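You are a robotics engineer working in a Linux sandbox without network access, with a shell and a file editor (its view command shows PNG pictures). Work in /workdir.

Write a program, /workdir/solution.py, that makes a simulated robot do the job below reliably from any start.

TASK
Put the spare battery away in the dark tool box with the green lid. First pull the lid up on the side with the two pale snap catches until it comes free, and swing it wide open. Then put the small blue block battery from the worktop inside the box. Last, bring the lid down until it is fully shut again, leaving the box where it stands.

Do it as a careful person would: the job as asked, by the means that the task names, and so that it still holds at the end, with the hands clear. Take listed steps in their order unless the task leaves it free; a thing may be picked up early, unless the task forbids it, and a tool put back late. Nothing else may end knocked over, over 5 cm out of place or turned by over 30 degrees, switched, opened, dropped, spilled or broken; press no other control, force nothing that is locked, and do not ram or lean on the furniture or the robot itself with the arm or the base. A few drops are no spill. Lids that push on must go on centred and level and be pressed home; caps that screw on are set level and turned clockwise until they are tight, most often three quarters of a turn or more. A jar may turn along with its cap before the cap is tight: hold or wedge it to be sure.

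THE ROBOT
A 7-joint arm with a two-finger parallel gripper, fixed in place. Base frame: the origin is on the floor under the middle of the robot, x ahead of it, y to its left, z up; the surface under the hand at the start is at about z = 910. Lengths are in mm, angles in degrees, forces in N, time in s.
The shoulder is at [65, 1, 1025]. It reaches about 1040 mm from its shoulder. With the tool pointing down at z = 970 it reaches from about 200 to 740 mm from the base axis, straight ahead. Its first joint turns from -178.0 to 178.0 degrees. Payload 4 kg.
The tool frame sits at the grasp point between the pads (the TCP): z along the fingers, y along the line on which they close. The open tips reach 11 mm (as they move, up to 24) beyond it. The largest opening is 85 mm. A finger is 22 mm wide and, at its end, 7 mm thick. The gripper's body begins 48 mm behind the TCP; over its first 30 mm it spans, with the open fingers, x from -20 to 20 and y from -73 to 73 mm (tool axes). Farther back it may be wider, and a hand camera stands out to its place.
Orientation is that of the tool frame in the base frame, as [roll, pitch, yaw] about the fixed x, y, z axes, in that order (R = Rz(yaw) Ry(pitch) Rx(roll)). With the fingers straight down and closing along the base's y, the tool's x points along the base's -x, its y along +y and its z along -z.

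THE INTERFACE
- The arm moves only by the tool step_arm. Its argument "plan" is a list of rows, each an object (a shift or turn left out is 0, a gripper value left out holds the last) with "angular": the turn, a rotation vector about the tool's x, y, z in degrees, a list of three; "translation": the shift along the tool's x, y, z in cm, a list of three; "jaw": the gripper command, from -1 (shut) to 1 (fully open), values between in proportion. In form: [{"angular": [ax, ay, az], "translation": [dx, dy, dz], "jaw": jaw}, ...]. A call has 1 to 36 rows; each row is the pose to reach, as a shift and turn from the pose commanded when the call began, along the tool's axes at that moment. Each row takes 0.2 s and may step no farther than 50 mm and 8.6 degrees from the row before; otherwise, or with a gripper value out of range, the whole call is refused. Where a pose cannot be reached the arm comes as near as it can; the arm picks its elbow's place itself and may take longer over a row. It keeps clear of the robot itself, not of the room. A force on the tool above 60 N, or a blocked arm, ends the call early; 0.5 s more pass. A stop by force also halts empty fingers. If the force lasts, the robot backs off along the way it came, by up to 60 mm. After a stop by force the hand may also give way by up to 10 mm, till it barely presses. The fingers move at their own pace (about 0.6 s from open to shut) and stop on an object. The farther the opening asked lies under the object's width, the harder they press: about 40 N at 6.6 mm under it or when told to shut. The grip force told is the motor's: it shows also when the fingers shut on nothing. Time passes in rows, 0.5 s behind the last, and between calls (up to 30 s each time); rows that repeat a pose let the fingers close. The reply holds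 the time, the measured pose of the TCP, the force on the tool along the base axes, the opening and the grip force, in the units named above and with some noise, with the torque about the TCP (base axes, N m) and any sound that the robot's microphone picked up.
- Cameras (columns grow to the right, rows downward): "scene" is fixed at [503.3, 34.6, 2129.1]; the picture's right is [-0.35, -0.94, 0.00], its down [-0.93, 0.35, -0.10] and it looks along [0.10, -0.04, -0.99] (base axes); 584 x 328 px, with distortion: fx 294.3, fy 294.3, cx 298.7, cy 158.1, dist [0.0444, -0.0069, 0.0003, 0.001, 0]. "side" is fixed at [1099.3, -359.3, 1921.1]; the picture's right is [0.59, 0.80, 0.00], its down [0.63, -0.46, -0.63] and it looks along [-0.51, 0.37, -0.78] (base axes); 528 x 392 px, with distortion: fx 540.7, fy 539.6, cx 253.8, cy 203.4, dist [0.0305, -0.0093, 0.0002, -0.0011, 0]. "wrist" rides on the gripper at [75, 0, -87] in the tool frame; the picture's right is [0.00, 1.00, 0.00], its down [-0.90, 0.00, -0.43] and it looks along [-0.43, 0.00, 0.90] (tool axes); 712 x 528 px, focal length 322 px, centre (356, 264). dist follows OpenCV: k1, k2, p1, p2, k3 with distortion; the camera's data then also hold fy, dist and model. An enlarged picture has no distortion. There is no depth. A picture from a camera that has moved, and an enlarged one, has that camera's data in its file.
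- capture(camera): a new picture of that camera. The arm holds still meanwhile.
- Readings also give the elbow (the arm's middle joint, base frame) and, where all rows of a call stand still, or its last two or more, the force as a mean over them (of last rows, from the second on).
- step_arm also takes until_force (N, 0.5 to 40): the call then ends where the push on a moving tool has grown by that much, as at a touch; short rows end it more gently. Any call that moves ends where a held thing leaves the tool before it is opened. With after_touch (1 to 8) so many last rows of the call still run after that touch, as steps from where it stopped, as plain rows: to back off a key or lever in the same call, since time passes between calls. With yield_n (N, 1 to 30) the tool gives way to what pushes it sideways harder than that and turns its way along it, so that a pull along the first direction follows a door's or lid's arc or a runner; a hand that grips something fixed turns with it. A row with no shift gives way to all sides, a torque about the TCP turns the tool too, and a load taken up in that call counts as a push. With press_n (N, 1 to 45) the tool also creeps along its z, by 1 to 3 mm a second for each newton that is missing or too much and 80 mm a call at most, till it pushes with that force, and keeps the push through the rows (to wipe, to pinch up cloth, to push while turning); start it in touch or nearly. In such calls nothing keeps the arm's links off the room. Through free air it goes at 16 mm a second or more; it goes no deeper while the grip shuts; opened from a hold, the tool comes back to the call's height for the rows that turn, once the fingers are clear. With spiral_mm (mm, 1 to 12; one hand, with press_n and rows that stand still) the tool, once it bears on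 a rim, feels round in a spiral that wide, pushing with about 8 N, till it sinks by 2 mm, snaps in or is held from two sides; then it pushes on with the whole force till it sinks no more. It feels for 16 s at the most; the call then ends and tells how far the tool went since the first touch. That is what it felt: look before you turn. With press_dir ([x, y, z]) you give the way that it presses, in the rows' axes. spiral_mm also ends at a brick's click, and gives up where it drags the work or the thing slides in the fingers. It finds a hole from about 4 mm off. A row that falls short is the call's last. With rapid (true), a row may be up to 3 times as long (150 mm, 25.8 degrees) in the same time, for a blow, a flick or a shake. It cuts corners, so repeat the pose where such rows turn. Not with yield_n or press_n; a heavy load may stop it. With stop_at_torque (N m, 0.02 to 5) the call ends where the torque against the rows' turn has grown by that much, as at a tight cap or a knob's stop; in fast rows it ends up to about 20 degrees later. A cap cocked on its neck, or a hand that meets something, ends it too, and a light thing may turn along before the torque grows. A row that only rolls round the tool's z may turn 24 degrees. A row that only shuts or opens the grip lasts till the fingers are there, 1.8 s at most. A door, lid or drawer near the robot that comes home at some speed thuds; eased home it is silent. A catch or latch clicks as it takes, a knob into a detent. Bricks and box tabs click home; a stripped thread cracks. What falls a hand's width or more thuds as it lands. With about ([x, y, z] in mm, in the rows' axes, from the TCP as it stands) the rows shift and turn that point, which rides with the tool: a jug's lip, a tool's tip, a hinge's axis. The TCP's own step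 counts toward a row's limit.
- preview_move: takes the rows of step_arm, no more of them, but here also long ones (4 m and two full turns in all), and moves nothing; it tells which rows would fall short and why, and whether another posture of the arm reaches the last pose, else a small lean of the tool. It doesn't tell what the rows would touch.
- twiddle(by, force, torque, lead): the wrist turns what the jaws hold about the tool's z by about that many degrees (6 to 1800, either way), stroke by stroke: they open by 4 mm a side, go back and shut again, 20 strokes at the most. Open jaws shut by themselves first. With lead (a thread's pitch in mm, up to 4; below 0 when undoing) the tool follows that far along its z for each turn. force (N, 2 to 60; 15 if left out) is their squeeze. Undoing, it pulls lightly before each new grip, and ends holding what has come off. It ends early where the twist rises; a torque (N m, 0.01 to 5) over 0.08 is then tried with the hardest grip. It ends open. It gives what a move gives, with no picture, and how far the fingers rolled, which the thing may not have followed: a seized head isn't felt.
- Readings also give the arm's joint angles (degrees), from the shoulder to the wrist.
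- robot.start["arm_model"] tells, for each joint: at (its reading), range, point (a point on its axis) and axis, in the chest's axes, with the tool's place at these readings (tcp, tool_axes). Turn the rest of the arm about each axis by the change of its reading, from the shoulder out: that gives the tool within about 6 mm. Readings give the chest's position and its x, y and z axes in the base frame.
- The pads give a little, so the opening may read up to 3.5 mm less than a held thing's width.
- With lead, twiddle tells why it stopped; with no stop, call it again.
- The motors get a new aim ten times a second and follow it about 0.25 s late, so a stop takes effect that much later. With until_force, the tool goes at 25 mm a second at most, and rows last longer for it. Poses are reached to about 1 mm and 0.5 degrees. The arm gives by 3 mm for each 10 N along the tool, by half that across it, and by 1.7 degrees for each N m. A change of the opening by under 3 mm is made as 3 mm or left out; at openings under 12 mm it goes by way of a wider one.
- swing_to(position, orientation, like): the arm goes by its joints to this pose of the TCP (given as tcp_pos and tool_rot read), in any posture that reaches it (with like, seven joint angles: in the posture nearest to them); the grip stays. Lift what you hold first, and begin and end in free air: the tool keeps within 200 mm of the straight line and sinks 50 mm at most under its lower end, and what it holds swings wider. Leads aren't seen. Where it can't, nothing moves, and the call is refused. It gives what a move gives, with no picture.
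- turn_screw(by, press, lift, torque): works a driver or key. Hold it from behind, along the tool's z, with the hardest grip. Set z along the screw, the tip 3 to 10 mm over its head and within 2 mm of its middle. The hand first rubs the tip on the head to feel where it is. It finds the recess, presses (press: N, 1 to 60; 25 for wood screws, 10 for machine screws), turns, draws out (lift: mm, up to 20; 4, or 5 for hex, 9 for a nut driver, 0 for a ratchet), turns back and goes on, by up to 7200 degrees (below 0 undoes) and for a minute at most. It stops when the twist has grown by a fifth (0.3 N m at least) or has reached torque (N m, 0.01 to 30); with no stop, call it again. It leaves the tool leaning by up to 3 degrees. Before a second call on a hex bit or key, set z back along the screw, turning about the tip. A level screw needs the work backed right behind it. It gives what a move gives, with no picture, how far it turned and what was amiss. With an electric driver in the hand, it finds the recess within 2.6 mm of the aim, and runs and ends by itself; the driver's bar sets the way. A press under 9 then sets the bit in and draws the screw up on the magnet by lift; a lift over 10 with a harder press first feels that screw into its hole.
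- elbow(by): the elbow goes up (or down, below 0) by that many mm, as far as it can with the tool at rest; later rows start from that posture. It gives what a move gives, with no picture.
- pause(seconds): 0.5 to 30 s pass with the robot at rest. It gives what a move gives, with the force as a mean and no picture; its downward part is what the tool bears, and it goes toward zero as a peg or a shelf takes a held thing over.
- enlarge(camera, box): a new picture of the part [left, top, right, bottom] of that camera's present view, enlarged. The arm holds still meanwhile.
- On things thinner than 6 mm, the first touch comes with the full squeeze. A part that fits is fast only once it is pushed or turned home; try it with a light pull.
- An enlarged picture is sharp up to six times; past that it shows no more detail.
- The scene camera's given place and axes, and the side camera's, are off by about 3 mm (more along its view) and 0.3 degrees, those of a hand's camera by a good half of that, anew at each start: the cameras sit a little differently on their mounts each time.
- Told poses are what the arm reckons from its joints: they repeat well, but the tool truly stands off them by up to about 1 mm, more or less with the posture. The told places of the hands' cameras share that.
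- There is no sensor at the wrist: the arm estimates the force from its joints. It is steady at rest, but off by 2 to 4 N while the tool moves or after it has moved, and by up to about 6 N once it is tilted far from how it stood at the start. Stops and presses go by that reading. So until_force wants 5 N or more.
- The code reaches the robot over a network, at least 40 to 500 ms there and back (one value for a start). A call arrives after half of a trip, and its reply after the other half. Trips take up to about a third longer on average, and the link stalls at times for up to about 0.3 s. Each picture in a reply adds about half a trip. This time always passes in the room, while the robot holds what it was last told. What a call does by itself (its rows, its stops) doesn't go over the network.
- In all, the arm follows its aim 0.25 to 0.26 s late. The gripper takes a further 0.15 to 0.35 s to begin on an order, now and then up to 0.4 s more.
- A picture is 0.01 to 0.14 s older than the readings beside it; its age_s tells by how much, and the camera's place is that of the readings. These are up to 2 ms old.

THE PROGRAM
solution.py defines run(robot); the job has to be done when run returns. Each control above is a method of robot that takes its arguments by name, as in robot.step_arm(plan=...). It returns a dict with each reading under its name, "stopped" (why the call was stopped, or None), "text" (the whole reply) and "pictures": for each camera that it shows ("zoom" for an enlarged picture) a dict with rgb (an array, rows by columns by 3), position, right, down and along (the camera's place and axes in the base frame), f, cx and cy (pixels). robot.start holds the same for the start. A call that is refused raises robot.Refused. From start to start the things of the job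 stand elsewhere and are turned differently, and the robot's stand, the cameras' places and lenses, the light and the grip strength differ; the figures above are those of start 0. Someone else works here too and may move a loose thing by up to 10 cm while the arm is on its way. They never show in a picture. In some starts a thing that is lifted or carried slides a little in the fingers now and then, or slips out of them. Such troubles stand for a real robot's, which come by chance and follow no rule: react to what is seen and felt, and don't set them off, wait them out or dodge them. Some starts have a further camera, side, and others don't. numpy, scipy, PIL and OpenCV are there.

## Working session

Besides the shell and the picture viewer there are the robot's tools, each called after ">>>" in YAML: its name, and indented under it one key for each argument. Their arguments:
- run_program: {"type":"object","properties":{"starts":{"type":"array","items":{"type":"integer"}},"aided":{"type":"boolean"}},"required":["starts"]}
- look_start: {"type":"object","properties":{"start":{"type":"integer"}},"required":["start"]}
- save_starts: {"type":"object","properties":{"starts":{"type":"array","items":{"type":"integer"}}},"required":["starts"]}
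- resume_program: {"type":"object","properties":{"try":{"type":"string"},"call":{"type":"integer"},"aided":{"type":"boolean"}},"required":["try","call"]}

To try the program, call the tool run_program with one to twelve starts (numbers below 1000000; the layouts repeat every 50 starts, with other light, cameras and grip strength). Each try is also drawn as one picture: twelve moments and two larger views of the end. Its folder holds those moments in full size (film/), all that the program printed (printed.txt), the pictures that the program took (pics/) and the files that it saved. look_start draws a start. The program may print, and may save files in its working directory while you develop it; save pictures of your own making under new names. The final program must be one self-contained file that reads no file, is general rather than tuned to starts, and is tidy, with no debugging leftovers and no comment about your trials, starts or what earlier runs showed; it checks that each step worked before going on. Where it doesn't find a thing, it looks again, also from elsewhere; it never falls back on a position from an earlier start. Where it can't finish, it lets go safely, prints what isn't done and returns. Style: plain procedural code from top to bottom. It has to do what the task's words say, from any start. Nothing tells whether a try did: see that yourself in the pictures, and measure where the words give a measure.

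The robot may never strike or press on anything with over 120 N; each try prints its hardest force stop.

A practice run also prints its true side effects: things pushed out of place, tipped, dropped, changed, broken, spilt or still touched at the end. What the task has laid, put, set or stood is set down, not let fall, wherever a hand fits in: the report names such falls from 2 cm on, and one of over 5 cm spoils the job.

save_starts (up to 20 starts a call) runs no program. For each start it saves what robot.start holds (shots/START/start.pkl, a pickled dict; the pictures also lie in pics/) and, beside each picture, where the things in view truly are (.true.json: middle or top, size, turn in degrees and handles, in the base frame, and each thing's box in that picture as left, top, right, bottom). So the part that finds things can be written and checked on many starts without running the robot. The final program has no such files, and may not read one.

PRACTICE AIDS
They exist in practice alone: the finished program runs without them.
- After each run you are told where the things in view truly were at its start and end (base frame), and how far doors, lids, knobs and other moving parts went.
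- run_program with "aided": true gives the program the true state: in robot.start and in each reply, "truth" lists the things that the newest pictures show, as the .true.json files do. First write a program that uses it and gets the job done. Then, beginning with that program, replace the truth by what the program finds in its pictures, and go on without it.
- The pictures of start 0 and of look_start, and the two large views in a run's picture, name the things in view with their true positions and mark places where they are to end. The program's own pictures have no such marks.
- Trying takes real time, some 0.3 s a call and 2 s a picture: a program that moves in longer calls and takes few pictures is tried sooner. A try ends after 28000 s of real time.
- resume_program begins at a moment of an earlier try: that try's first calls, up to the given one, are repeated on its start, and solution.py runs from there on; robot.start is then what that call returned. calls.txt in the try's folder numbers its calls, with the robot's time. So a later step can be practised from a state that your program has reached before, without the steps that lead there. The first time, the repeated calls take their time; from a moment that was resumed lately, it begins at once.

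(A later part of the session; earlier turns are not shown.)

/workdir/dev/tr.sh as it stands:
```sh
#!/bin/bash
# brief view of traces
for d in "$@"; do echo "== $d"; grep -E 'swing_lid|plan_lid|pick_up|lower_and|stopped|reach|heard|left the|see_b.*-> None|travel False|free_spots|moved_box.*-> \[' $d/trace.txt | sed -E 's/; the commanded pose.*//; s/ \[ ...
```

```bash
cd /workdir && ls && wc -l src/*.py && ls runs | tail -15 && W=170 bash dev/tr.sh runs/057_start140 | tail -50
```

```text
__pycache__
dev
pics
runs
shots
solution.py
solution_v1.py.bak
solution_v3.py.bak
solution_v4.py.bak
src
src_bak1
src_v1
src_v2
src_v3
src_v4
start0
  112 src/a_head.py
  177 src/b_arm.py
  199 src/c_motion.py
  267 src/d_seeing.py
   86 src/e_grips.py
  101 src/f_battery.py
  329 src/g_job.py
 1271 total
052_start44
053_start95
054_start95
055_start95
056_start95
057_start102
057_start104
057_start120
057_start129
057_start132
057_start140
057_start141
057_start143
057_start94
057_start95
== runs/057_start140
 plan ('span', 4, 1) 69) 
 swing_lid -> True box [ 510.8 -132.4 258.2 69. ] 
 plan (60, 0, 1, 14) 103) 
 swing_lid -> True box [ 510.4 -132.6 258.1 103. ] 
 travel False 8 calls [ 242.8 135.6 1315. ] [ 97. 68. 167. 76. -24. 111. -122.]
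pick_up -> False box [ 508. -127.6 258.2 105. ] 
pick_up -> True box [ 508. -127.6 258.2 105. ] 
 . t 326.1 [494.8, -129.6, 942.3] w 26 F [-1, -1.9, 1.2] touch r15
lower_and_release -> True box [ 508. -127.6 258.2 105. ] 
 plan (60, 0, 1, 14) 69) 
 travel False 17 calls [ 334.2 -98.2 1272.5] [-110. -61. -44. 90. -11. 81. -52.]
 swing_lid -> False box [ 508. -127.6 258.2 105. ] 
 see_box  -> None 
 see_box  -> None 
 see_box  -> None 
 see_box  -> None 
```

```bash
cd /workdir && cat src/a_head.py src/b_arm.py src/c_motion.py
```

```text
"""Open the tool box by the lip between its catches, put the battery in, and shut it.

Lengths are in mm and angles in degrees. The box frame has x along the hinge, y toward
the catches and z up from the floor; the lid frame is the box frame turned with the lid.
"""
import itertools
import warnings

import cv2
import numpy as np
from scipy.optimize import least_squares
from scipy.spatial.transform import Rotation

X, Y, Z = np.eye(3)

WORKTOP = 910.0
TRIVET_TOP = WORKTOP + 24
CLUTTER = WORKTOP + 28      # trivets and the like stay below this
HINGE = np.array([0.0, -106.0, WORKTOP + 124])
RIM = WORKTOP + 124          # where lid and body meet
BOX_FLOOR = WORKTOP + 4
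LID_TOP = WORKTOP + 176
FACE = 104.0                 # y of the wall that carries the lip
LIP_Z = WORKTOP + 130
LIP_HALF = 35.0
LIP_THICK = 8.0
HANDLE = np.array([0.0, 0.0, LID_TOP + 17])
HANDLE_WIDTH = 22.0
SHUT = -0.7                  # a little past the rim, so that the catches take
AJAR = 4.0                   # the least opening that a picture tells from shut
MIRRORED = 0.42              # the lid's image in glass has less than this share of its green
BALANCE = 69.0               # the lid stands by itself at about this angle
WIDE = 105.0                 # the hinge's stop
BATTERY = np.array([45.5, 26.0, 17.0])
PITCHES = (15, 28, 38, 0, 46, -15, -30)   # how far the fingers may lean from the upright to hold the battery
ROLL_RADIUS = 60.0
ROLL_TOP = WORKTOP + 246
POLE_TOP = WORKTOP + 330
CAMERA = np.array([75.0, 0.0, -87.0])
CAMERA_AXES = np.array([[0.0, 1.0, 0.0], [-0.903, 0.0, -0.43], [-0.43, 0.0, 0.903]])   # right, down, along
WRIST_LENGTH = 309.0
LINK_RADII = np.array([58] * 6 + [56, 48, 43, 41, 43, 53, 58, 58, 58])   # from the upper arm to the wrist
SURVEY = np.array([-6.0, -12.0, 0.0, 58.0, 0.0, 86.0, 0.0])   # joint angles for a view of the whole worktop
JOINT_LEVERS = np.array([11.0, 11.0, 8.0, 8.0, 4.5, 4.5, 2.0])   # mm the hand moves for a degree of each


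# ---------------------------------------------------------------- geometry

def unit(v):
    v = np.asarray(v, float)
    return v / np.linalg.norm(v, axis=-1, keepdims=True)


def turn(axis, angle):
    return Rotation.from_rotvec(np.multiply.outer(angle, unit(axis)), degrees=True).as_matrix()


def heading(angle):
    return np.array([np.cos(np.radians(angle)), np.sin(np.radians(angle)), 0.0])


def tool_axes(along, closing):
    """The tool's axes with the fingers along one direction and closing along another."""
    z = unit(along)
    y = unit(closing - z * np.dot(closing, z))
    return np.stack([np.cross(y, z), y, z], axis=1)


def box_frame(box):
    """Origin and axes of the box frame; box is (x, y, yaw, lid angle)."""
    return np.array([box[0], box[1], 0.0]), turn(Z, box[2])


def lid_frame(box, angle):
    origin, axes = box_frame(box)
    swung = turn(X, angle)
    return origin + axes @ (HINGE - swung @ HINGE), axes @ swung


def in_box(box, place):
    origin, axes = box_frame(box)
    return np.all(np.abs((place - origin) @ axes)[:2] < (195, FACE - 5))


def box_change(one, other):
    """About how far the ends of box and lid lie apart in two fits."""
    return np.linalg.norm((one - other) * (1, 1, 3, 3))


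def placed(frame, pose):
    return frame[0] + frame[1] @ pose[0], frame[1] @ pose[1]


def block_gap(points, low, high):
    out = np.maximum(np.asarray(low) - points, points - np.asarray(high))
    return np.linalg.norm(out.clip(0), axis=-1) + out.max(-1).clip(max=0)


def upright_gap(beside, above):
    return np.hypot(beside.clip(0), above.clip(0)) + np.maximum(beside, above).clip(max=0)


def post_gap(points, centre, radius, top):
    return upright_gap(np.linalg.norm(points[..., :2] - centre, axis=-1) - radius, points[..., 2] - top)


def block_edges(xs, ys, zs, step=16):
    lines = [np.linspace(a, b, int(np.ceil(abs(b - a) / step)) + 1) for a, b in (xs, ys, zs)]
    points = np.array(list(itertools.product(*lines)))
    return points[((points == points.min(0)) | (points == points.max(0))).sum(1) >= 2]


# ---------------------------------------------------------------- the arm and what is in its way

def read_arm(start):
    model = start["arm_model"]
    axes, origin = np.array(start["chest axes"]).T, np.array(start["chest position"])
    return {"at": np.array(model["at"]), "range": np.array(model["range"]),
            "points": np.array(model["point"]) @ axes.T + origin,
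            "axes": unit(np.array(model["axis"]) @ axes.T),
            "tcp": axes @ model["tcp"] + origin, "tool": axes @ np.array(model["tool_axes"]).T}


def forward(arm, joints):
    """TCP, tool axes, joint places and joint axes for each row of joint angles."""
    rot, shift = np.tile(np.eye(3), (len(joints), 1, 1)), np.zeros((len(joints), 3))
    places, axes = [], []
    for i in range(7):
        places.append(rot @ arm["points"][i] + shift)
        axes.append(rot @ arm["axes"][i])
        rot = rot @ turn(arm["axes"][i], joints[:, i] - arm["at"][i])
        shift = places[-1] - rot @ arm["points"][i]
    return rot @ arm["tcp"] + shift, rot @ arm["tool"], np.stack(places, 1), np.stack(axes, 1)


def inverse(arm, pose, joints, rounds):
    """Moves each row of joint angles the shortest way to the pose, as the arm itself does."""
    for _ in range(rounds):
        tcp, tool, places, axes = forward(arm, joints)
        twist = Rotation.from_matrix(pose[1] @ tool.transpose(0, 2, 1)).as_rotvec()
        error = np.concatenate([pose[0] - tcp, 200 * twist], axis=1)
        miss = np.linalg.norm(error, axis=1)
        if miss.max() < 0.5:
            break
        jacobian = np.concatenate([np.cross(axes, tcp[:, None] - places), 200 * axes], axis=2)
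        gram = jacobian.transpose(0, 2, 1) @ jacobian + 100 * np.eye(6)
        step = np.degrees(jacobian @ np.linalg.solve(gram, error[..., None]))[..., 0]
        step *= 20 / np.abs(step).max(1, keepdims=True).clip(20)
        joints = np.clip(joints + step, *arm["range"].T)
    return joints, miss < 1.5


def tip_reach(width):
    """How far the finger tips lie beyond the TCP at this opening."""
    return np.sqrt(57.2 ** 2 - (width / 2 - 6) ** 2) - 33.2


def finger_points(width):
    half, tip = width / 2, tip_reach(width)
    one = np.vstack([block_edges((-11, 11), (half, half + 7), (tip - 37, tip)),
                     block_edges((-7, 7), (half + 7, half + 12), (tip - 37, tip - 4), 40)])
    return np.vstack([one, one * (1, -1, 1)])


def hand_points(width):
    """The hand behind its fingers: links, palm, both cameras and the block opposite them."""
    half, tip = width / 2, tip_reach(width)
    knuckle = np.array([0, half + 27, tip - 47])
    elbow = np.array([0, 66, -68 - 20 * (width / 85) ** 2])
    link = np.linspace(knuckle, elbow, 5)
    inner = np.linspace([0, half + 8, tip - 48], [0, 19, -78], 4)
    one = np.vstack([link + 13 * X, link - 13 * X, inner + 18 * X, inner - 18 * X])
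    return np.vstack([one, one * (1, -1, 1),
                      block_edges((-20, 20), (-42, 42), (-100, -66), 42),
                      block_edges((-54, -31), (-15, 15), (-118, -82), 24),
                      block_edges((65, 97), (-13, 13), (-114, -82)),
                      block_edges((50, 78), (-47, 47), (-164, -137), 28)])


def worktop_margin(job, points):
    """How far points lie within the worktop's edges; the kitchen roll marks its corner by the wall."""
    x, y = points[..., 0] - job["roll"][0], points[..., 1] - job["roll"][1]
    return np.minimum.reduce([x + 350, 315 - x, y + 125])


def room_gap(job, points):
    """Distance to the worktop, the kitchen roll, and the wall and shelves behind the roll."""
    roll = job["roll"]
    if roll is None:
        return np.minimum(block_gap(points, (300, -2000, 0), (2000, 2000, POLE_TOP)), points[..., 1] + 520)
    return np.minimum.reduce([
        block_gap(points, (roll[0] - 380, -2000, 0), (2000, 2000, CLUTTER)),
        post_gap(points, roll, ROLL_RADIUS + 5, ROLL_TOP + 5), post_gap(points, roll, 18, POLE_TOP + 5),
        points[..., 1] - (roll[1] - 118), roll[0] + 315 - points[..., 0]])


def box_gap(box, angle, points):
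    origin, axes = box_frame(box)
    body = (points - origin) @ axes
    origin, axes = lid_frame(box, angle)
    lid = (points - origin) @ axes
    body[..., 0], lid[..., 0] = np.abs(body[..., 0]), np.abs(lid[..., 0])
    outline = block_gap(body[..., :2], (-200, -FACE), (200, FACE))
    walls = upright_gap(np.maximum(outline, -15 - outline), body[..., 2] - RIM)
    return np.minimum.reduce([
        walls, block_gap(body, (98, 100, RIM - 30), (142, FACE + 6, RIM)),
        block_gap(lid, (-200, -FACE, RIM), (200, FACE, RIM + 28)),
        block_gap(lid, (-196, -99, RIM), (196, 99, LID_TOP)),
        block_gap(lid, (-72, -12, RIM), (72, 12, LID_TOP + 28)),
        block_gap(lid, (98, 100, RIM), (142, FACE + 6, RIM + 28))])


def stand_gap(points):
    """Distance to the robot's own plate, mast and mast head."""
    return np.minimum.reduce([block_gap(points, (-110, -170, 0), (190, 210, 750)),
                              post_gap(points, (-44, 164), 28, 1510),
                              block_gap(points, (-80, 88, 1505), (52, 245, 1605))])


def scene_gap(job, angle, points):
    if job["box"] is None:
        return np.minimum(room_gap(job, points), block_gap(points, (300, -2000, 0), (2000, 2000, POLE_TOP)))
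    return np.minimum(room_gap(job, points), box_gap(job["box"], angle, points))


def hand_gap(job, angle, pose, shape):
    """Least distance from the scene of the hand's points and of the round wrist behind them."""
    tcp, tool = np.reshape(pose[0], (-1, 1, 3)), np.reshape(pose[1], (-1, 3, 3))
    wrist = tcp + np.arange(-120, -250, -20)[:, None] * tool[:, None, :, 2]
    return np.minimum(scene_gap(job, angle, tcp + shape @ tool.transpose(0, 2, 1)).min(1),
                      scene_gap(job, angle, wrist).min(1) - 39)


def links_gap(job, angle, joints):
    """Least distance of the arm's links from the scene and from the robot itself."""
    tcp, _, places, _ = forward(job["arm"], joints)
    upper = np.linspace(places[:, 1], places[:, 3], 7, axis=1)
    fore = np.linspace(places[:, 3], places[:, 5], 8, axis=1)
    hand = np.linspace(places[:, 5], tcp, 6, axis=1)
    links = np.concatenate([upper[:, 2:], fore, hand[:, :2]], axis=1)
    outer = np.concatenate([fore[:, 5:], hand], axis=1)
    own = np.minimum.reduce([np.linalg.norm(hand[:, 2:, None] - upper[:, None], axis=-1).min((1, 2)) - 140,
                             np.minimum(post_gap(outer, (60, 0), 50, 1070), stand_gap(outer)).min(1) - 90,
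                             stand_gap(links).min(1) - 58])
    return np.minimum((scene_gap(job, angle, links) - LINK_RADII).min(1), own + 10)


def forearm_gap(job, wrists):
    """About the most room that the forearm has on its way to each wrist place, wherever the elbow goes."""
    shoulder = job["arm"]["points"][1]
    upper, fore = np.linalg.norm(np.diff(job["arm"]["points"][1::2], axis=0), axis=1)
    span, out = np.linalg.norm(wrists - shoulder, axis=1, keepdims=True), unit(wrists - shoulder)
    along = ((upper ** 2 - fore ** 2 + span ** 2) / (2 * span)).clip(max=upper)
    side, swivels = unit(np.cross(Z, out)), np.radians(np.arange(-100, 101, 25))[:, None, None]
    across = np.cos(swivels) * np.cross(out, side) + np.sin(swivels) * side
    points = np.linspace(shoulder + along * out + np.sqrt(upper ** 2 - along ** 2) * across, wrists, 8, axis=2)
    return (scene_gap(job, job["box"][3], points) - LINK_RADII[5:13]).min(2).max(0)


def elbow_spare(job, joints):
    """How far the elbow is from being so low or so far back that a swing would end in another posture."""
    elbows = forward(job["arm"], joints)[2][:, 3] - job["arm"]["points"][1]
    return np.minimum(elbows[:, 2] - 50, elbows[:, 0] + 130)


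def posture_for(job, poses, angles):
    """The joint angles at the first pose from which the arm follows all poses with most to spare."""
    arm, now = job["arm"], job["joints"]
    spread = np.array([60, 40, 110, 30, 170, 100, 170]) * job["dice"].uniform(-1, 1, (70, 7))
    joints = np.vstack([now, np.array([0, 30, 0, 85, 0, 0, 0]) + spread])
    joints, reached = inverse(arm, poses[0], joints, 40)
    first = joints = joints[reached & (elbow_spare(job, joints) > 0)]
    spare = np.full(len(joints), 20.0)
    for pose, angle in zip(poses, angles):
        if not len(joints):
            break
        moved, reached = inverse(arm, pose, joints, 6)
        limits = np.minimum(moved - arm["range"][:, 0], arm["range"][:, 1] - moved)
        limits[:, 3] = np.minimum(limits[:, 3], moved[:, 3] - 12)
        spare = np.minimum.reduce([spare, limits.min(1), 35 - np.abs(moved - joints).max(1),
                                   links_gap(job, angle, moved) / 2])
        keep = reached & (spare > 3)
        first, joints, spare = first[keep], moved[keep], spare[keep]
    if not len(joints):
        return None, 0.0
    best = np.argmax(spare - 0.02 * np.abs(first - now).sum(1) - 0.03 * np.abs(first[:, [0, 2]]).sum(1))
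    return first[best], spare[best]


# ---------------------------------------------------------------- moving

def measured(reply):
    return np.array(reply["tcp_pos"]), Rotation.from_euler("xyz", reply["tool_rot"], degrees=True).as_matrix()


def note(job, reply, aim=None):
    """Keeps the arm's readings; without an aim, the next rows start from the measured pose."""
    job["reply"], job["width"] = reply, reply["width"]
    job["pose"] = aim or measured(reply)
    job["click"] |= "click" in reply["text"]
    job["joints"] = inverse(job["arm"], measured(reply), np.array([reply["joint angles"]]), 5)[0][0]
    if job["load"] is not None and job["width"] < BATTERY.min() - 6:
        print("The battery slipped out of the fingers.")
        job["load"] = None


def set_opening(job, width):
    note(job, job["robot"].step_arm(plan=[{"jaw": width / 42.5 - 1}] * 3), job["pose"])
    return job["width"]


def move(job, poses, pace=20.0, **stop):
    """Takes the tool through the poses at so many mm a row; tells whether it got to the last."""
    path = [job["pose"]]
    for place, axes in poses:
        last = path[-1]
        twist = Rotation.from_matrix(last[1].T @ axes).as_rotvec(degrees=True)
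        rows = int(max(np.linalg.norm(place - last[0]) / pace, np.linalg.norm(twist) / min(pace / 3.5, 8))) + 1
        path += [(last[0] + part * (place - last[0]),
                  last[1] @ Rotation.from_rotvec(part * twist, degrees=True).as_matrix())
                 for part in np.arange(1, rows + 1) / rows]
    for first in range(1, len(path), 36):
        (origin, frame), piece = path[first - 1], path[first:first + 36]
        plan = [{"translation": ((place - origin) @ frame / 10).tolist(),
                 "angular": Rotation.from_matrix(frame.T @ axes).as_rotvec(degrees=True).tolist()}
                for place, axes in piece]
        reply = job["robot"].step_arm(plan=plan, **stop)
        if reply["stopped"] or "out of reach" in reply["text"]:
            note(job, reply)
            return False
        note(job, reply, piece[-1])
    return True


def moving_shape(job):
    shape = np.vstack([hand_points(job["width"]), finger_points(job["width"])])
    return shape if job["load"] is None else np.vstack([shape, job["load"]])


def posture_gap(job, joints, shape):
    tcp, tool, _, _ = forward(job["arm"], joints)
    angle = 0 if job["box"] is None else job["box"][3]
    return np.minimum(hand_gap(job, angle, (tcp, tool), shape), links_gap(job, angle, joints) + 15), tcp


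def joint_line(start, end, step=18):
    return np.linspace(start, end, int(np.abs(end - start) @ JOINT_LEVERS / step) + 2)


def has_room(job, joints, shape, ends):
    """Which postures are clear, the more so the farther from a route's ends, and keep a load over the worktop."""
    gaps, places = posture_gap(job, joints, shape)
    clear = gaps >= (ends[0] - 2 + 0.1 * np.linalg.norm(places[:, None] - ends[1], axis=2)).min(1).clip(max=32)
    gone = np.abs(joints - job["joints"]) @ JOINT_LEVERS
    clear &= elbow_spare(job, joints) >= np.minimum(elbow_spare(job, job["joints"][None]) - 10 + gone / 8, 0)
    if job["load"] is not None:
        clear &= worktop_margin(job, places) >= min(worktop_margin(job, ends[1]).min() - 10, 70)
    return clear


def grow(job, tree, aim, shape, ends):
    """Extends the nearest branch toward the aim as far as there is room; tells whether it got there."""
    branch = min(tree, key=lambda branch: np.abs(branch[-1] - aim) @ JOINT_LEVERS)
    line = joint_line(branch[-1], aim)
    count = np.argmin(np.append(has_room(job, line[1:], shape, ends), False))
    tree.append(branch + [line[count]])
    return count == len(line) - 1


def tighten(job, route, shape, ends):
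    """Nudges the postures of a route one by one to make it shorter, and to keep a load low and far from edges."""
    dice, laden = job["dice"], job["load"] is not None
    for _ in range(300 if laden else 60):
        if len(route) < 3:
            break
        i = dice.integers(1, len(route) - 1)
        before, old, after = route[i - 1:i + 2]
        needless = not laden or len(in_stages([before, after])) == 2
        if needless and has_room(job, joint_line(before, after), shape, ends).all():
            del route[i]
            continue
        nudged = old + dice.uniform(0, 1, (30, 1)) * ((before + after) / 2 - old)
        nudged += dice.normal(0, 40, (30, 7)) / JOINT_LEVERS
        nudged = np.vstack([old, nudged.clip(*(job["arm"]["range"] + (4, -4)).T)])
        costs = np.sqrt(sum((((nudged - end) * JOINT_LEVERS) ** 2).sum(1) for end in (before, after)))
        if laden:
            places = forward(job["arm"], nudged)[0]
            costs += places[:, 2] / 2 + (140 - worktop_margin(job, places)).clip(0)
        better = nudged[np.argsort(costs)][:np.sum(costs < costs[0])]
        for new in better[has_room(job, better, shape, ends)][:1] if len(better) else []:
            if has_room(job, np.vstack([joint_line(before, new), joint_line(new, after)]), shape, ends).all():
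                route[i] = new
    return route


def in_stages(route):
    """The route with postures put in, so that each swing is short enough to keep to it."""
    return route[:1] + [joints for start, end in zip(route, route[1:]) for joints in joint_line(start, end, 450)[1:]]


def find_route(job, goal):
    """Joint angles to pass through, found by growing a tree of clear ways from each end."""
    start, shape, dice = job["joints"], moving_shape(job), job["dice"]
    ends = posture_gap(job, np.array([start, goal]), shape)
    trees = [[start]], [[goal]]
    for attempt in range(600):
        one, other = trees if attempt % 2 else trees[::-1]
        if attempt:
            aim = start + np.clip(dice.uniform(-0.5, 1.5), 0, 1) * (goal - start) + dice.normal(0, 12 + attempt / 8, 7)
            grow(job, one, aim.clip(*(job["arm"]["range"] + (4, -4)).T), shape, ends)
        if grow(job, other, one[-1][-1], shape, ends):
            route = trees[0][-1] + trees[1][-1][::-1][1:]
            return in_stages(tighten(job, in_stages(route), shape, ends) if attempt else route)
    return None


def swing(job, joints):
    """Goes straight to the joint angles, or by rows along the same way where the swing is refused."""
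    tcp, tool, _, _ = forward(job["arm"], joint_line(job["joints"], joints))
    with warnings.catch_warnings():
        warnings.simplefilter("ignore")
        angles = Rotation.from_matrix(tool[-1]).as_euler("xyz", degrees=True)
    try:
        reply = job["robot"].swing_to(position=tcp[-1].tolist(), orientation=angles.tolist(), like=joints.tolist())
        arrived = not reply["stopped"]
        note(job, reply, (tcp[-1], tool[-1]) if arrived else None)
    except job["robot"].Refused:
        arrived = move(job, zip(tcp[1:], tool[1:]), 40)
    elbows = forward(job["arm"], np.array([job["joints"], joints]))[2][:, 3]
    return arrived and np.linalg.norm(elbows[0] - elbows[1]) < 50


def travel(job, goal):
    """Goes to the joint angles round everything known; a load that is lost on the way ends it."""
    laden = job["load"] is not None
    for _ in range(6):
        route = find_route(job, goal)
        if route is None:
            return False
        if all(swing(job, joints) and laden == (job["load"] is not None) for joints in route[1:]):
            return True
        if laden and job["load"] is None:
            return False
    return False


def plan_look(job, points, distance, side):
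    """Postures, the best first, from which the hand's camera sees the points from about that far and side."""
    arm, dice, count = job["arm"], job["dice"], 6000
    middle = np.mean(points, axis=0)
    toward = unit(unit(side) + dice.normal(size=(count, 3)) * dice.uniform(0.05, 0.7, (count, 1)))
    nearness = dice.uniform(0.75, 1.3, count)
    eyes = middle + toward * distance * nearness[:, None]
    closing = unit(np.cross(toward, dice.normal(size=(count, 3))))
    tool = np.stack([np.cross(toward, closing), closing, -toward], axis=2) @ turn(Y, 7)
    tcp = eyes - tool @ CAMERA
    right, down, along = np.moveaxis((points - eyes[:, None]) @ tool @ CAMERA_AXES.T, 2, 0)
    framed = ((np.abs(right) < along) & (down > -0.78 * along) & (down < 0.08 * along)).mean(1)
    stretch = np.linalg.norm(tcp - WRIST_LENGTH * tool[:, :, 2] - arm["points"][1], axis=1)
    score = (4 * framed - 2 * np.linalg.norm(toward - unit(side), axis=1) - np.abs(nearness - 1)
             - 10 * ((stretch > 700) | (stretch < 330) | (toward[:, 2] < 0.3)))
    if len(points) == 1:
        sight = np.linspace(eyes, middle, 25, axis=1)
        score -= (25 - box_gap(job["box"], job["box"][3], sight).min(1)).clip(0) / 8
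    chosen = np.argsort(dice.uniform(0, 0.7, count) - score)[:150]
    tcp, tool, score = tcp[chosen], tool[chosen], score[chosen]
    joints, reached = inverse(arm, (tcp, tool), np.tile([job["joints"], SURVEY], (75, 1)), 40)
    limits = np.minimum(joints - arm["range"][:, 0], arm["range"][:, 1] - joints).min(1)
    good = reached & (limits > 5) & (elbow_spare(job, joints) > 0)
    good &= posture_gap(job, joints, moving_shape(job))[0] > 32
    score -= (np.abs(joints - job["joints"]) + np.abs(joints - SURVEY) / 2) @ JOINT_LEVERS / 3000
    return joints[good][np.argsort(-score[good])]


def look(job, points, distance, side):
    """Takes the hand's camera to where it sees the points, and gives its picture."""
    for farther, lean in ((1, 0), (1, 0.5), (1.4, 0), (1.8, 0), (1.8, 0.3), (1, 1.5)):
        postures = plan_look(job, np.reshape(points, (-1, 3)), farther * distance, unit(side) + lean * (Z - X))
        if len(postures) and travel(job, postures[0]):
            break
    return snapshot(job)


def snapshot(job, camera="wrist"):
    job["robot"].pause(seconds=0.5)
    return job["robot"].capture(camera=camera)["pictures"][camera]
```

```bash
cd /workdir && cat src/d_seeing.py
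```

```text
# ---------------------------------------------------------------- seeing

def project(picture, points):
    """Pixel places of points in a picture; what lies behind the camera lands far outside it."""
    local = (points - np.array(picture["position"])) @ np.array([picture[k] for k in ("right", "down", "along")]).T
    x, y = np.moveaxis(local[..., :2] / local[..., 2:].clip(1), -1, 0)
    k1, k2 = picture.get("dist", (0, 0))[:2]
    square = (x * x + y * y).clip(max=2)
    bend = 1 + k1 * square + k2 * square ** 2
    return np.stack([picture["cx"] + picture["f"] * x * bend,
                     picture["cy"] + picture.get("fy", picture["f"]) * y * bend], axis=-1) - 0.5


def at_height(picture, pixels, height):
    """Where the rays through these pixels meet a level plane."""
    x = (pixels[..., 0] + 0.5 - picture["cx"]) / picture["f"]
    y = (pixels[..., 1] + 0.5 - picture["cy"]) / picture.get("fy", picture["f"])
    bend = 1 + picture.get("dist", (0,))[0] * (x * x + y * y) * 0.9
    rays = np.stack([x / bend, y / bend, np.ones_like(x)], -1) @ [picture[k] for k in ("right", "down", "along")]
    return picture["position"] + rays * (height - picture["position"][2]) / rays[..., 2:].clip(max=-0.01)


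def colours(picture):
    """The picture, smoothed, and scaled so that the pale worktop is 1 in each colour."""
    rgb = cv2.GaussianBlur(np.asarray(picture["rgb"], np.float32), (0, 0), 0.7)
    some = rgb[::4, ::4].reshape(-1, 3)
    pale = some[(some[:, 1] < 1.12 * some[:, 0]) & (some[:, 0] < 1.35 * some[:, 1]) & (some.max(1) < 252)]
    if len(pale) < 100:
        return rgb / 180
    return rgb / np.median(pale[pale.sum(1) >= np.quantile(pale.sum(1), 0.75)], axis=0).clip(60)


def unhidden(picture, pixels):
    """Which pixels lie in the part of the hand's picture that the fingers never cover."""
    height, width = np.shape(picture["rgb"])[:2]
    return ((pixels > 2) & (pixels < (width - 3, 0.55 * height))).all(-1)


def patches(mask, least):
    """The outlines of the mask's connected parts of at least that many pixels."""
    found = cv2.findContours(mask.astype(np.uint8), cv2.RETR_EXTERNAL, cv2.CHAIN_APPROX_NONE)[0]
    return [outline[:, 0] for outline in found if cv2.contourArea(outline) >= least]


def hull_sides(corners):
    """The outward normals of the corners' convex hull, and how far out each side lies."""
    hull = np.array(corners, float)[cv2.convexHull(np.array(corners, np.float32), returnPoints=False)[:, 0]]
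    normals = unit((np.roll(hull, -1, axis=0) - hull)[:, ::-1] * (1, -1))
    return normals, (hull * normals).sum(1)


def beyond_hull(pixels, corners):
    """How far each pixel lies outside the convex hull of the corners; inside counts below zero."""
    normals, offsets = hull_sides(corners)
    return (pixels @ normals.T - offsets).max(1)


def sample(image, pixels):
    places = np.reshape(pixels, (len(pixels), -1, 2)).astype(np.float32)
    values = cv2.remap(np.ascontiguousarray(image), places, None, cv2.INTER_LINEAR, borderMode=cv2.BORDER_REPLICATE)
    return values.reshape(np.shape(pixels)[:-1] + np.shape(image)[2:])


def sharp_edge(picture, outline):
    """The convex stretches of a patch's outline, each pixel moved to where the colour changes fastest."""
    outline = outline.astype(float)
    normals, offsets = hull_sides(outline)
    depth = outline @ normals.T - offsets
    framed = (outline > 3).all(1) & (outline < np.array(np.shape(picture["rgb"])[1::-1]) - 4).all(1)
    keep = framed & (depth.max(1) > -3)
    if not keep.any():
        return np.zeros((0, 2))
    steps = np.arange(-3.5, 4.6, 0.5)
    lines = outline[keep, None] + steps[:, None] * normals[depth.argmax(1)][keep, None]
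    change = np.linalg.norm(np.gradient(sample(colours(picture), lines), axis=1), axis=2)
    weights = (change - 0.6 * change.max(1, keepdims=True)).clip(0) + 1e-9
    return (lines * weights[..., None]).sum(1) / weights.sum(1, keepdims=True)


def lid_outline(picture, share):
    """Pixels on the rim of the largest green patch. Green under this share of the strongest is left out."""
    red, green, blue = cv2.split(colours(picture))
    excess = green - np.maximum(red, blue)
    mask = excess > 0.022 + 0.07 * green
    if mask.any():
        mask &= excess > share * np.quantile(excess[mask], 0.9)
    mask = cv2.morphologyEx(mask.astype(np.uint8), cv2.MORPH_OPEN, np.ones((3, 3)))
    outlines = patches(mask, 500)
    if not outlines:
        return np.zeros((0, 2))
    outline = max(outlines, key=lambda o: excess[cv2.fillPoly(np.zeros_like(mask), [o], 1) & mask > 0].sum())
    return sharp_edge(picture, outline)[::3]


def lid_shape():
    """Points on the lid in its own frame: a block with rounded corners and shoulders."""
    cos, sin = np.cos(np.linspace(0, np.pi / 2, 5)), np.sin(np.linspace(0, np.pi / 2, 5))
    levels = [(0, 0)] + list(zip(11 - 9 * cos, 38 + 16 * sin))
    quarter = np.array([[186.3 - inset + 13.5 * c, 90.3 - inset + 13.5 * s, RIM + z]
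                        for inset, z in levels for c, s in zip(cos, sin)])
    return np.vstack([quarter * (x, y, 1) for x in (1, -1) for y in (1, -1)])


def on_lid(box, points):
    origin, axes = lid_frame(box, box[3])
    return origin + points @ axes.T


def lid_views(pictures, share):
    views = [(picture, lid_outline(picture, share)) for picture in pictures]
    return [view for view in views if len(view[1]) >= 20]


def fit_box(views, guess, known=None):
    """The box that best explains the lid's outlines, and how well it does so, from 0 to 1.

    A guess with the lid shut keeps it shut. The box leaves a known place only for a clearly better fit.
    """
    shape = lid_shape()

    def misses(box):
        lid = on_lid(box, shape)
        return np.concatenate([beyond_hull(outline, project(picture, lid)) for picture, outline in views])

    def residuals(free):
        box = np.append(free, guess[len(free):])
        return misses(box) if known is None else np.append(misses(box), [(box - known)[:3] * (0.5, 0.5, 2)] * 15)

    free = np.array(guess[:4 if guess[3] else 3], float)
    for scale in (8, 1):
        free = least_squares(residuals, free, loss="cauchy", f_scale=scale, x_scale=[3, 3, 1, 1][:len(free)],
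                             ftol=1e-4, max_nfev=30).x
    box = np.append(free, guess[len(free):])
    explained = np.exp(-(misses(box) / 2.5) ** 2)
    rim = sum(cv2.arcLength(cv2.convexHull(project(picture, on_lid(box, shape)).astype(np.float32)), True)
              for picture, _ in views)
    return box, explained.sum() / max(len(explained), rim / 5)


def see_shut_box(pictures):
    """The shut box, found with no idea of where it is; its catches may be on either long side."""
    fits = []
    for views in (lid_views(pictures, 0), lid_views(pictures, MIRRORED)):
        for picture, outline in views:
            middle, _, yaw = cv2.minAreaRect(at_height(picture, outline, LID_TOP - 15)[:, :2].astype(np.float32))
            fits += [fit_box(views, [*middle, yaw + quarter, 0]) for quarter in (0, 90)]
    box, support = max(fits, key=lambda fit: fit[1], default=(None, 0))
    return box if support > 0.45 else None


def see_box(picture, known):
    """The box near where it was, with its lid at any angle."""
    fits = [fit_box(views, [*known[:3], angle], known if angle else None)
            for views in (lid_views([picture], 0), lid_views([picture], MIRRORED)) if views
            for angle in (0, 35, BALANCE, WIDE)]
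    box, support = max((fit for fit in fits if fit[0][3] == 0 or AJAR < fit[0][3] < WIDE + 8), default=(None, 0),
                       key=lambda fit: fit[1] - min(np.linalg.norm((fit[0] - known)[:3]), 40) / 200)
    return np.append(box[:3], min(box[3], WIDE)) if support > 0.6 else None


def moved_box(picture, box):
    """The box anew if green shows well outside where the lid should be; what the arm hides does not count."""
    pixel = np.linalg.norm(on_lid(box, RIM * Z) - picture["position"]) / picture["f"]
    outline = lid_outline(picture, MIRRORED)
    if np.sum(pixel * beyond_hull(outline, project(picture, on_lid(box, lid_shape()))) > 20) <= 6:
        return None
    seen = see_box(picture, box)
    return seen if seen is not None and box_change(seen, box) > 15 else None


def catch_votes(picture, box):
    """How strongly the picture tells that the catches are on the box's +y side, or below zero on the other.

    Above and below the rim a catch is paler than the wall beside it; a hinge is not.
    """
    origin, axes = box_frame(box)
    eye = (picture["position"] - origin) @ axes
    facing, red, votes = np.sign(eye[1]), colours(picture)[..., 0], 0.0
    for end in (1, -1):
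        wall = np.array([[[end * x, facing * (FACE + 4), RIM + z] for x in along for z in heights]
                         for along in ((110, 120, 130), (55, 65, 75)) for heights in ((7, 10, 13), (-8, -13, -18))])
        pixels = project(picture, on_lid(box, wall))
        if facing * unit(eye - wall[0, 4])[1] > 0.14 and unhidden(picture, pixels).all():
            above, below, lid, body = np.median(sample(red, pixels), axis=1) + 0.01
            votes += facing * np.log(np.sqrt(above * below / (lid * body)) / 1.15)
    return votes


def roll_likeness(picture, places):
    """How much the picture looks like the white roll on its black pole and foot at each place."""
    grey = colours(picture).mean(2)
    around = np.array([heading(angle) for angle in range(0, 360, 20)])

    def greys(points):
        return sample(grey, project(picture, places[:, None] + points))

    top = np.quantile(greys(np.vstack([r * around + ROLL_TOP * Z for r in (36, 53)])), 0.3, axis=1)
    beside = np.median(greys(67 * around + ROLL_TOP * Z), axis=1)
    pole = greys(np.linspace(ROLL_TOP, POLE_TOP - 10, 8)[:, None] * Z).mean(1)
    foot = np.sort(greys(73 * around + (WORKTOP + 12) * Z), axis=1)[:, :7].mean(1)
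    return np.minimum(top - pole, top - foot) + (top - beside).clip(-0.15, 0.15)


def see_roll(pictures):
    middle = np.array([700.0, 0.0, 0.0])
    for reach, step in (((300, 700), 8), ((10, 10), 2)):
        grid = np.mgrid[-reach[0]:reach[0] + 1:step, -reach[1]:reach[1] + 1:step, 0:1].reshape(3, -1).T
        likeness = np.mean([roll_likeness(picture, middle + grid).clip(0) for picture in pictures], axis=0)
        middle = middle + grid[np.argmax(likeness)]
    return middle[:2] if likeness.max() > 0.3 else None


def spot_battery(job, picture):
    """Place and outline of the largest teal patch that lies on the worktop and is no larger than the battery."""
    red, green, blue = cv2.split(colours(picture))
    bluish = ((blue - red > 0.05 + 0.13 * blue) & (blue > green)).astype(np.uint8)
    teal = (blue - red > 0.05 + 0.33 * blue) & (green - red > 0.02 + 0.15 * blue)
    spots = []
    for outline in patches(cv2.morphologyEx(bluish, cv2.MORPH_CLOSE, np.ones((5, 5))), 15):
        if teal[cv2.fillPoly(np.zeros_like(bluish), [outline], 1) > 0].mean() < 0.15:
            continue
        places = at_height(picture, outline, WORKTOP + 10)
        area = cv2.contourArea(cv2.convexHull(places[:, :2].astype(np.float32)))
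        if 200 < area < 4000 and worktop_margin(job, places.mean(0)) > -15:
            spots.append((area, places.mean(0), outline))
    return max(spots, key=lambda spot: spot[0])[1:] if spots else (None, None)


def battery_corners(battery):
    corners = np.array(list(itertools.product((-0.5, 0.5), (-0.5, 0.5), (0, 1)))) * battery["size"]
    return battery["foot"] + corners @ turn(Z, battery["yaw"]).T


def see_battery(job, picture):
    """The battery as it lies on any of its faces, or None where the picture does not show all of it."""
    place, outline = spot_battery(job, picture)
    if place is None or len(outline) < 40:
        return None
    edge = outline[beyond_hull(outline, outline) > -1.5]
    pixel = np.linalg.norm(place - picture["position"]) / picture["f"]

    def battery(free, size, floor):
        return {"foot": np.append(free[:2], floor), "yaw": free[2], "size": size}

    def misses(free, size, floor):
        corners = project(picture, battery_corners(battery(free, size, floor)))
        return pixel * np.append(beyond_hull(edge, corners) + 0.5, [(beyond_hull(corners, edge) - 1.5).clip(0)] * 8)

    floors = [BOX_FLOOR if in_box(job["box"], place) else WORKTOP]
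    ring = place + 36 * np.array([heading(angle) for angle in range(0, 360, 15)])
    if floors == [WORKTOP] and dark(picture, ring).mean() > 0.4:
        floors.append(TRIVET_TOP)
    best = 2.2, None
    for order, floor in itertools.product(([0, 1, 2], [0, 2, 1], [1, 2, 0]), floors):
        size = BATTERY[order]
        middle, _, yaw = cv2.minAreaRect(at_height(picture, edge, floor + size[2] / 2)[:, :2].astype(np.float32))
        for quarter in (0, 90):
            fit = least_squares(misses, [*middle, yaw + quarter], args=(size, floor), loss="soft_l1", max_nfev=20)
            miss = np.abs(fit.fun).mean() + 0.15 * (order[2] != 2)
            best = min(best, (miss, battery(fit.x, size, floor)), key=lambda pair: pair[0])
    return best[1]


def dark(picture, points):
    """Which of the points fall on something dark, as trivets and the hob are."""
    return sample(colours(picture).mean(2), project(picture, points)) < 0.35
```

```bash
cd /workdir && cat src/e_grips.py src/f_battery.py
```

```text
# ---------------------------------------------------------------- ways to hold the lid

def lip_grip(side, slant, dip, flip, shift):
    """A finger over and one under the lip, the tool slanted along the box; a dipped tool takes the lip's near end.

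    Steeply dipped pads would squeeze the lip out, so they only cage it, with some play.
    """
    dipped = turn(Y, side * dip)
    axes = dipped @ tool_axes(heading(side * slant - 90), flip * Z)
    over, caged = -1 if dip < 0 else 1, abs(dip) > 15
    bite = 13 if caged else 8
    width = (LIP_THICK + bite * np.sin(np.radians(abs(dip)))) / np.cos(np.radians(dip))
    edge = np.array([side * shift, FACE, LIP_Z - over * LIP_THICK / 2])
    corner = tip_reach(width) * axes[:, 2] - 11 * np.sign(axes[1, 0]) * axes[:, 0]
    cost = 10 + abs(dip) / 10 + abs(slant - 72) / 4 if dip else abs(slant - 40) / 10 + abs(shift + 6) / 10
    return {"pose": (edge + dipped @ (bite * side, 0, over * width / 2) - corner, axes), "out": 17 * Y,
            "on lip": True, "width": width, "open": width + 15 / np.cos(np.radians(dip)),
            "shut": width + 4 if caged else 0, "cost": cost}


def span_grip(tilt, flip):
    """The lip's two ends between the pads, the tool coming from above and tilted away from the lid's wall."""
    tilted = turn(X, -tilt)
    axes = tilted @ tool_axes(-Z, flip * X)
    tips = np.array([0, FACE, LIP_Z - 9 + tilt / 5]) + tilted @ (0, 11, 0)
    return {"pose": (tips - tip_reach(2 * LIP_HALF) * axes[:, 2], axes), "out": 10 * Y + 22 * tilted[:, 2],
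            "on lip": True, "width": 2 * LIP_HALF, "open": 85, "shut": 0, "cost": 20}


def handle_grip(lean, tilt, flip):
    """The carrying handle between the pads, the tool leaning along it and tilted round it."""
    tilted = turn(X, tilt)
    axes = tilted @ turn(Y, -lean) @ tool_axes(-Z, flip * Y)
    lowest = 11 * abs(axes[2, 0]) + (HANDLE_WIDTH / 2 + 16) * abs(axes[2, 1])
    tips = HANDLE + (LID_TOP + 3 + lowest - HANDLE[2]) / tilted[2, 2] * tilted[:, 2]
    return {"pose": (tips - tip_reach(HANDLE_WIDTH) * axes[:, 2], axes), "out": 35 * tilted[:, 2], "on lip": False,
            "width": HANDLE_WIDTH, "open": HANDLE_WIDTH + 18, "shut": 0,
            "cost": 40 + abs(abs(lean) - 30) / 10 + abs(tilt) / 3}


def lid_grips():
    """All ways to hold the lid: the tool's pose and way out in the lid frame, the widths, and a cost."""
    both = (1, -1)
    grips = [lip_grip(side, slant, 0, flip, shift) for side, slant, flip, shift in
             itertools.product(both, (15, 25, 33, 40, 45, 50, 55, 60, 64), both, (-6, -26, 14))]
    grips += [lip_grip(side, slant, dip, flip, -LIP_HALF) for side, slant, dip, flip in
              itertools.product(both, (68, 72, 76, 80), (-45, -30, -15, 20, 28, 35, 42, 50), both)]
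    grips += [span_grip(tilt, flip) for tilt, flip in itertools.product((4, 8, 15, 25), both)]
    grips += [handle_grip(lean, tilt, flip) for lean, tilt, flip in
              itertools.product((0, 20, -20, 40, -40, 55, -55), (0, 12, -12, 24, -24), both)]
    return grips


def grip_pose(box, grip, angle, out=0.0):
    """The tool's pose in this grip, or that share of its way out of it."""
    place, axes = grip["pose"]
    return placed(lid_frame(box, angle), (place + out * grip["out"], axes))


def widest_angle(job):
    """How far the lid opens before it meets its stop or the kitchen roll."""
    rings = np.array([[*job["roll"], 0] + radius * heading(around) + z * Z for around in range(0, 360, 10)
                      for radius, z in ((ROLL_RADIUS, ROLL_TOP), (ROLL_RADIUS, ROLL_TOP - 25), (12, POLE_TOP))])
    return next((angle for angle in np.arange(BALANCE, WIDE) if box_gap(job["box"], angle, rings).min() < 0), WIDE)


def plan_swing(job, start, end):
    """The best grip that takes the lid from one angle to another, with the posture to begin in."""
    box, best = job["box"], None
    arc = list(np.linspace(start, end, int(abs(end - start) / 8) + 2))
    angles = [start] + arc + [end]
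    for grip in sorted(job["grips"], key=lambda grip: grip["cost"]):
        if best and best[0] > 20 - grip["cost"]:
            break
        poses = [grip_pose(box, grip, angle, i in (0, len(angles) - 1)) for i, angle in enumerate(angles)]
        shape = hand_points(grip["open"])
        gap = min(hand_gap(job, angle, pose, shape)[0] for pose, angle in zip(poses, angles))
        if gap < 1:
            continue
        joints, spare = posture_for(job, poses, angles)
        score = min(spare, 12) + min(gap, 8) - grip["cost"]
        if joints is not None and (not best or score > best[0]):
            best = score, grip, joints
    return best


# ---------------------------------------------------------------- ways to hold the battery

def battery_grasp(section, bearing, pitch, skew=0):
    """A pinch across a section of the battery of this width and height; a skewed one turns it square as it shuts."""
    return {"width": section[0], "height": section[1], "open": section[0] + 18 + abs(skew) / 3,
            "bearing": bearing + skew, "pitch": pitch}


def battery_pose(foot, height, width, bearing, pitch, back=0.0):
    """The tool's pose round a battery that stands on this point, the fingers pitched toward the bearing."""
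    axes = turn(Z, bearing) @ turn(Y, -pitch) @ tool_axes(-Z, -Y)
    past_middle = (height / 2 - 3 - 11 * abs(np.sin(np.radians(pitch)))) / np.cos(np.radians(pitch))
    return foot + height / 2 * Z + (past_middle - tip_reach(width) - back) * axes[:, 2], axes


def plan_entry(job, foot, grasp, bearing, back):
    """How much room the hand has on a straight way in, with the poses on that way."""
    poses = [battery_pose(foot, grasp["height"], grasp["width"], bearing, grasp["pitch"], part)
             for part in np.linspace(back, 0, 7)]
    places, axes = np.array([pose[0] for pose in poses]), np.array([pose[1] for pose in poses])
    fingers = places[:, None] + finger_points(grasp["open"]) @ poses[0][1].T
    angle = job["box"][3]
    return min(hand_gap(job, angle, (places, axes), hand_points(grasp["open"])).min(),
               box_gap(job["box"], angle, fingers).min()), poses


def rough_ways(job, grasp, spots):
    """For each bearing the two spots where hand and forearm have most room, the best first."""
    ways = []
    for bearing in job["box"][2] + np.arange(0, 360, 15):
        places, axes = battery_pose(spots[:, :3], grasp["height"], grasp["width"], bearing, grasp["pitch"])
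        wrists = places - WRIST_LENGTH * axes[:, 2]
        stretch = np.linalg.norm(wrists - 130 * axes[:, 2] - job["arm"]["points"][1], axis=1)
        stretch = np.maximum(stretch, np.linalg.norm(wrists - job["arm"]["points"][1], axis=1))
        room = np.minimum(hand_gap(job, job["box"][3], (places, axes), hand_points(grasp["open"])),
                          forearm_gap(job, wrists))
        turning = Rotation.from_matrix(job["pose"][1].T @ axes).magnitude()
        scores = (room.clip(max=20) - spots[:, 3] - (stretch - 620).clip(0) / 20 - 2 * turning
                  + worktop_margin(job, places - 130 * axes[:, 2]).clip(max=30) / 4)
        usable = np.flatnonzero((room > 6) & (stretch < 725))
        ways += [(scores[i], spots[i, :3], bearing) for i in usable[np.argsort(-scores[usable])][:2]]
    return sorted(ways, key=lambda way: -way[0])


def plan_setting_down(job, grasp, spots):
    """The best of the spots for this grasp to lay the battery on: the poses in, and the first posture."""
    plans = []
    for score, foot, bearing in rough_ways(job, grasp, spots):
        rise = RIM + 25 - foot[2] if in_box(job["box"], foot) else 50
        gap, poses = plan_entry(job, foot, grasp, bearing, rise / np.cos(np.radians(grasp["pitch"])))
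        joints, spare = posture_for(job, poses, [job["box"][3]] * len(poses)) if gap > 6 else (None, 0)
        if joints is not None:
            score += min(spare, 12) + min(gap - 12, 0) - np.abs(joints - job["joints"]) @ JOINT_LEVERS / 250
            plans.append((score, foot, poses, joints))
        if len(plans) == 10:
            break
    return max(plans, key=lambda plan: plan[0], default=None)


def box_spots(job):
    """Places in the open box, each with its cost: on its floor, or as near to that as the arm gets."""
    origin, axes = box_frame(job["box"])
    grid = np.mgrid[-120:121:15, -30:46:15, 0:1].reshape(3, -1).T
    for height in (0, 15, 30, 42):
        spots = np.column_stack([origin + grid @ axes.T + (BOX_FLOOR + height) * Z, np.abs(grid) @ (0.025, 0.05, 0)])
        if any(plan_setting_down(job, battery_grasp(BATTERY[1:], 0, pitch), spots) for pitch in PITCHES):
            return spots
    return None


def crowding(picture, battery, pose, opening):
    """The share of the open fingers' footprint that falls on other things than the bare worktop."""
    fingers = pose[0] + finger_points(opening + 6) @ pose[1].T
    low = fingers[fingers[:, 2] < CLUTTER]
    points = np.vstack([low, low * (1, 1, 0) + WORKTOP * Z])
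    apart = beyond_hull(project(picture, points), project(picture, battery_corners(battery))) > 6
    return np.mean(dark(picture, points) & apart) if len(low) else 0.0


def plan_picking(job, battery, picture, spots):
    """The best grasp of the battery that can also lay it on one of the spots: its first posture, and the way on."""
    ways, best = [], None
    for quarter, pitch, skew in itertools.product(range(4), PITCHES, (0, 18, -18)):
        grasp = battery_grasp(battery["size"][[1 - quarter % 2, 2]], battery["yaw"] + 90 * quarter, pitch, skew)
        gap, poses = plan_entry(job, battery["foot"], grasp, grasp["bearing"], 80)
        if gap > 4:
            cost = grasp["width"] / 3 + abs(pitch - 10) / 8 + 3 * abs(skew)
            cost += 60 * crowding(picture, battery, poses[-1], grasp["open"])
            ways.append((min(gap, 15) + min(worktop_margin(job, poses[0][0]), 30) / 4 - cost, grasp, poses))
    for score, grasp, poses in sorted(ways, key=lambda way: -way[0]):
        if best and best[0] > score + 42:
            break
        joints, spare = posture_for(job, poses, [job["box"][3]] * len(poses))
        if joints is None:
            continue
        onward = plan_setting_down(dict(job, joints=joints, pose=poses[0]), grasp, spots)
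        if onward and (not best or score + min(spare, 12) + onward[0] > best[0]):
            best = score + min(spare, 12) + onward[0], grasp, joints, onward
    return best
```

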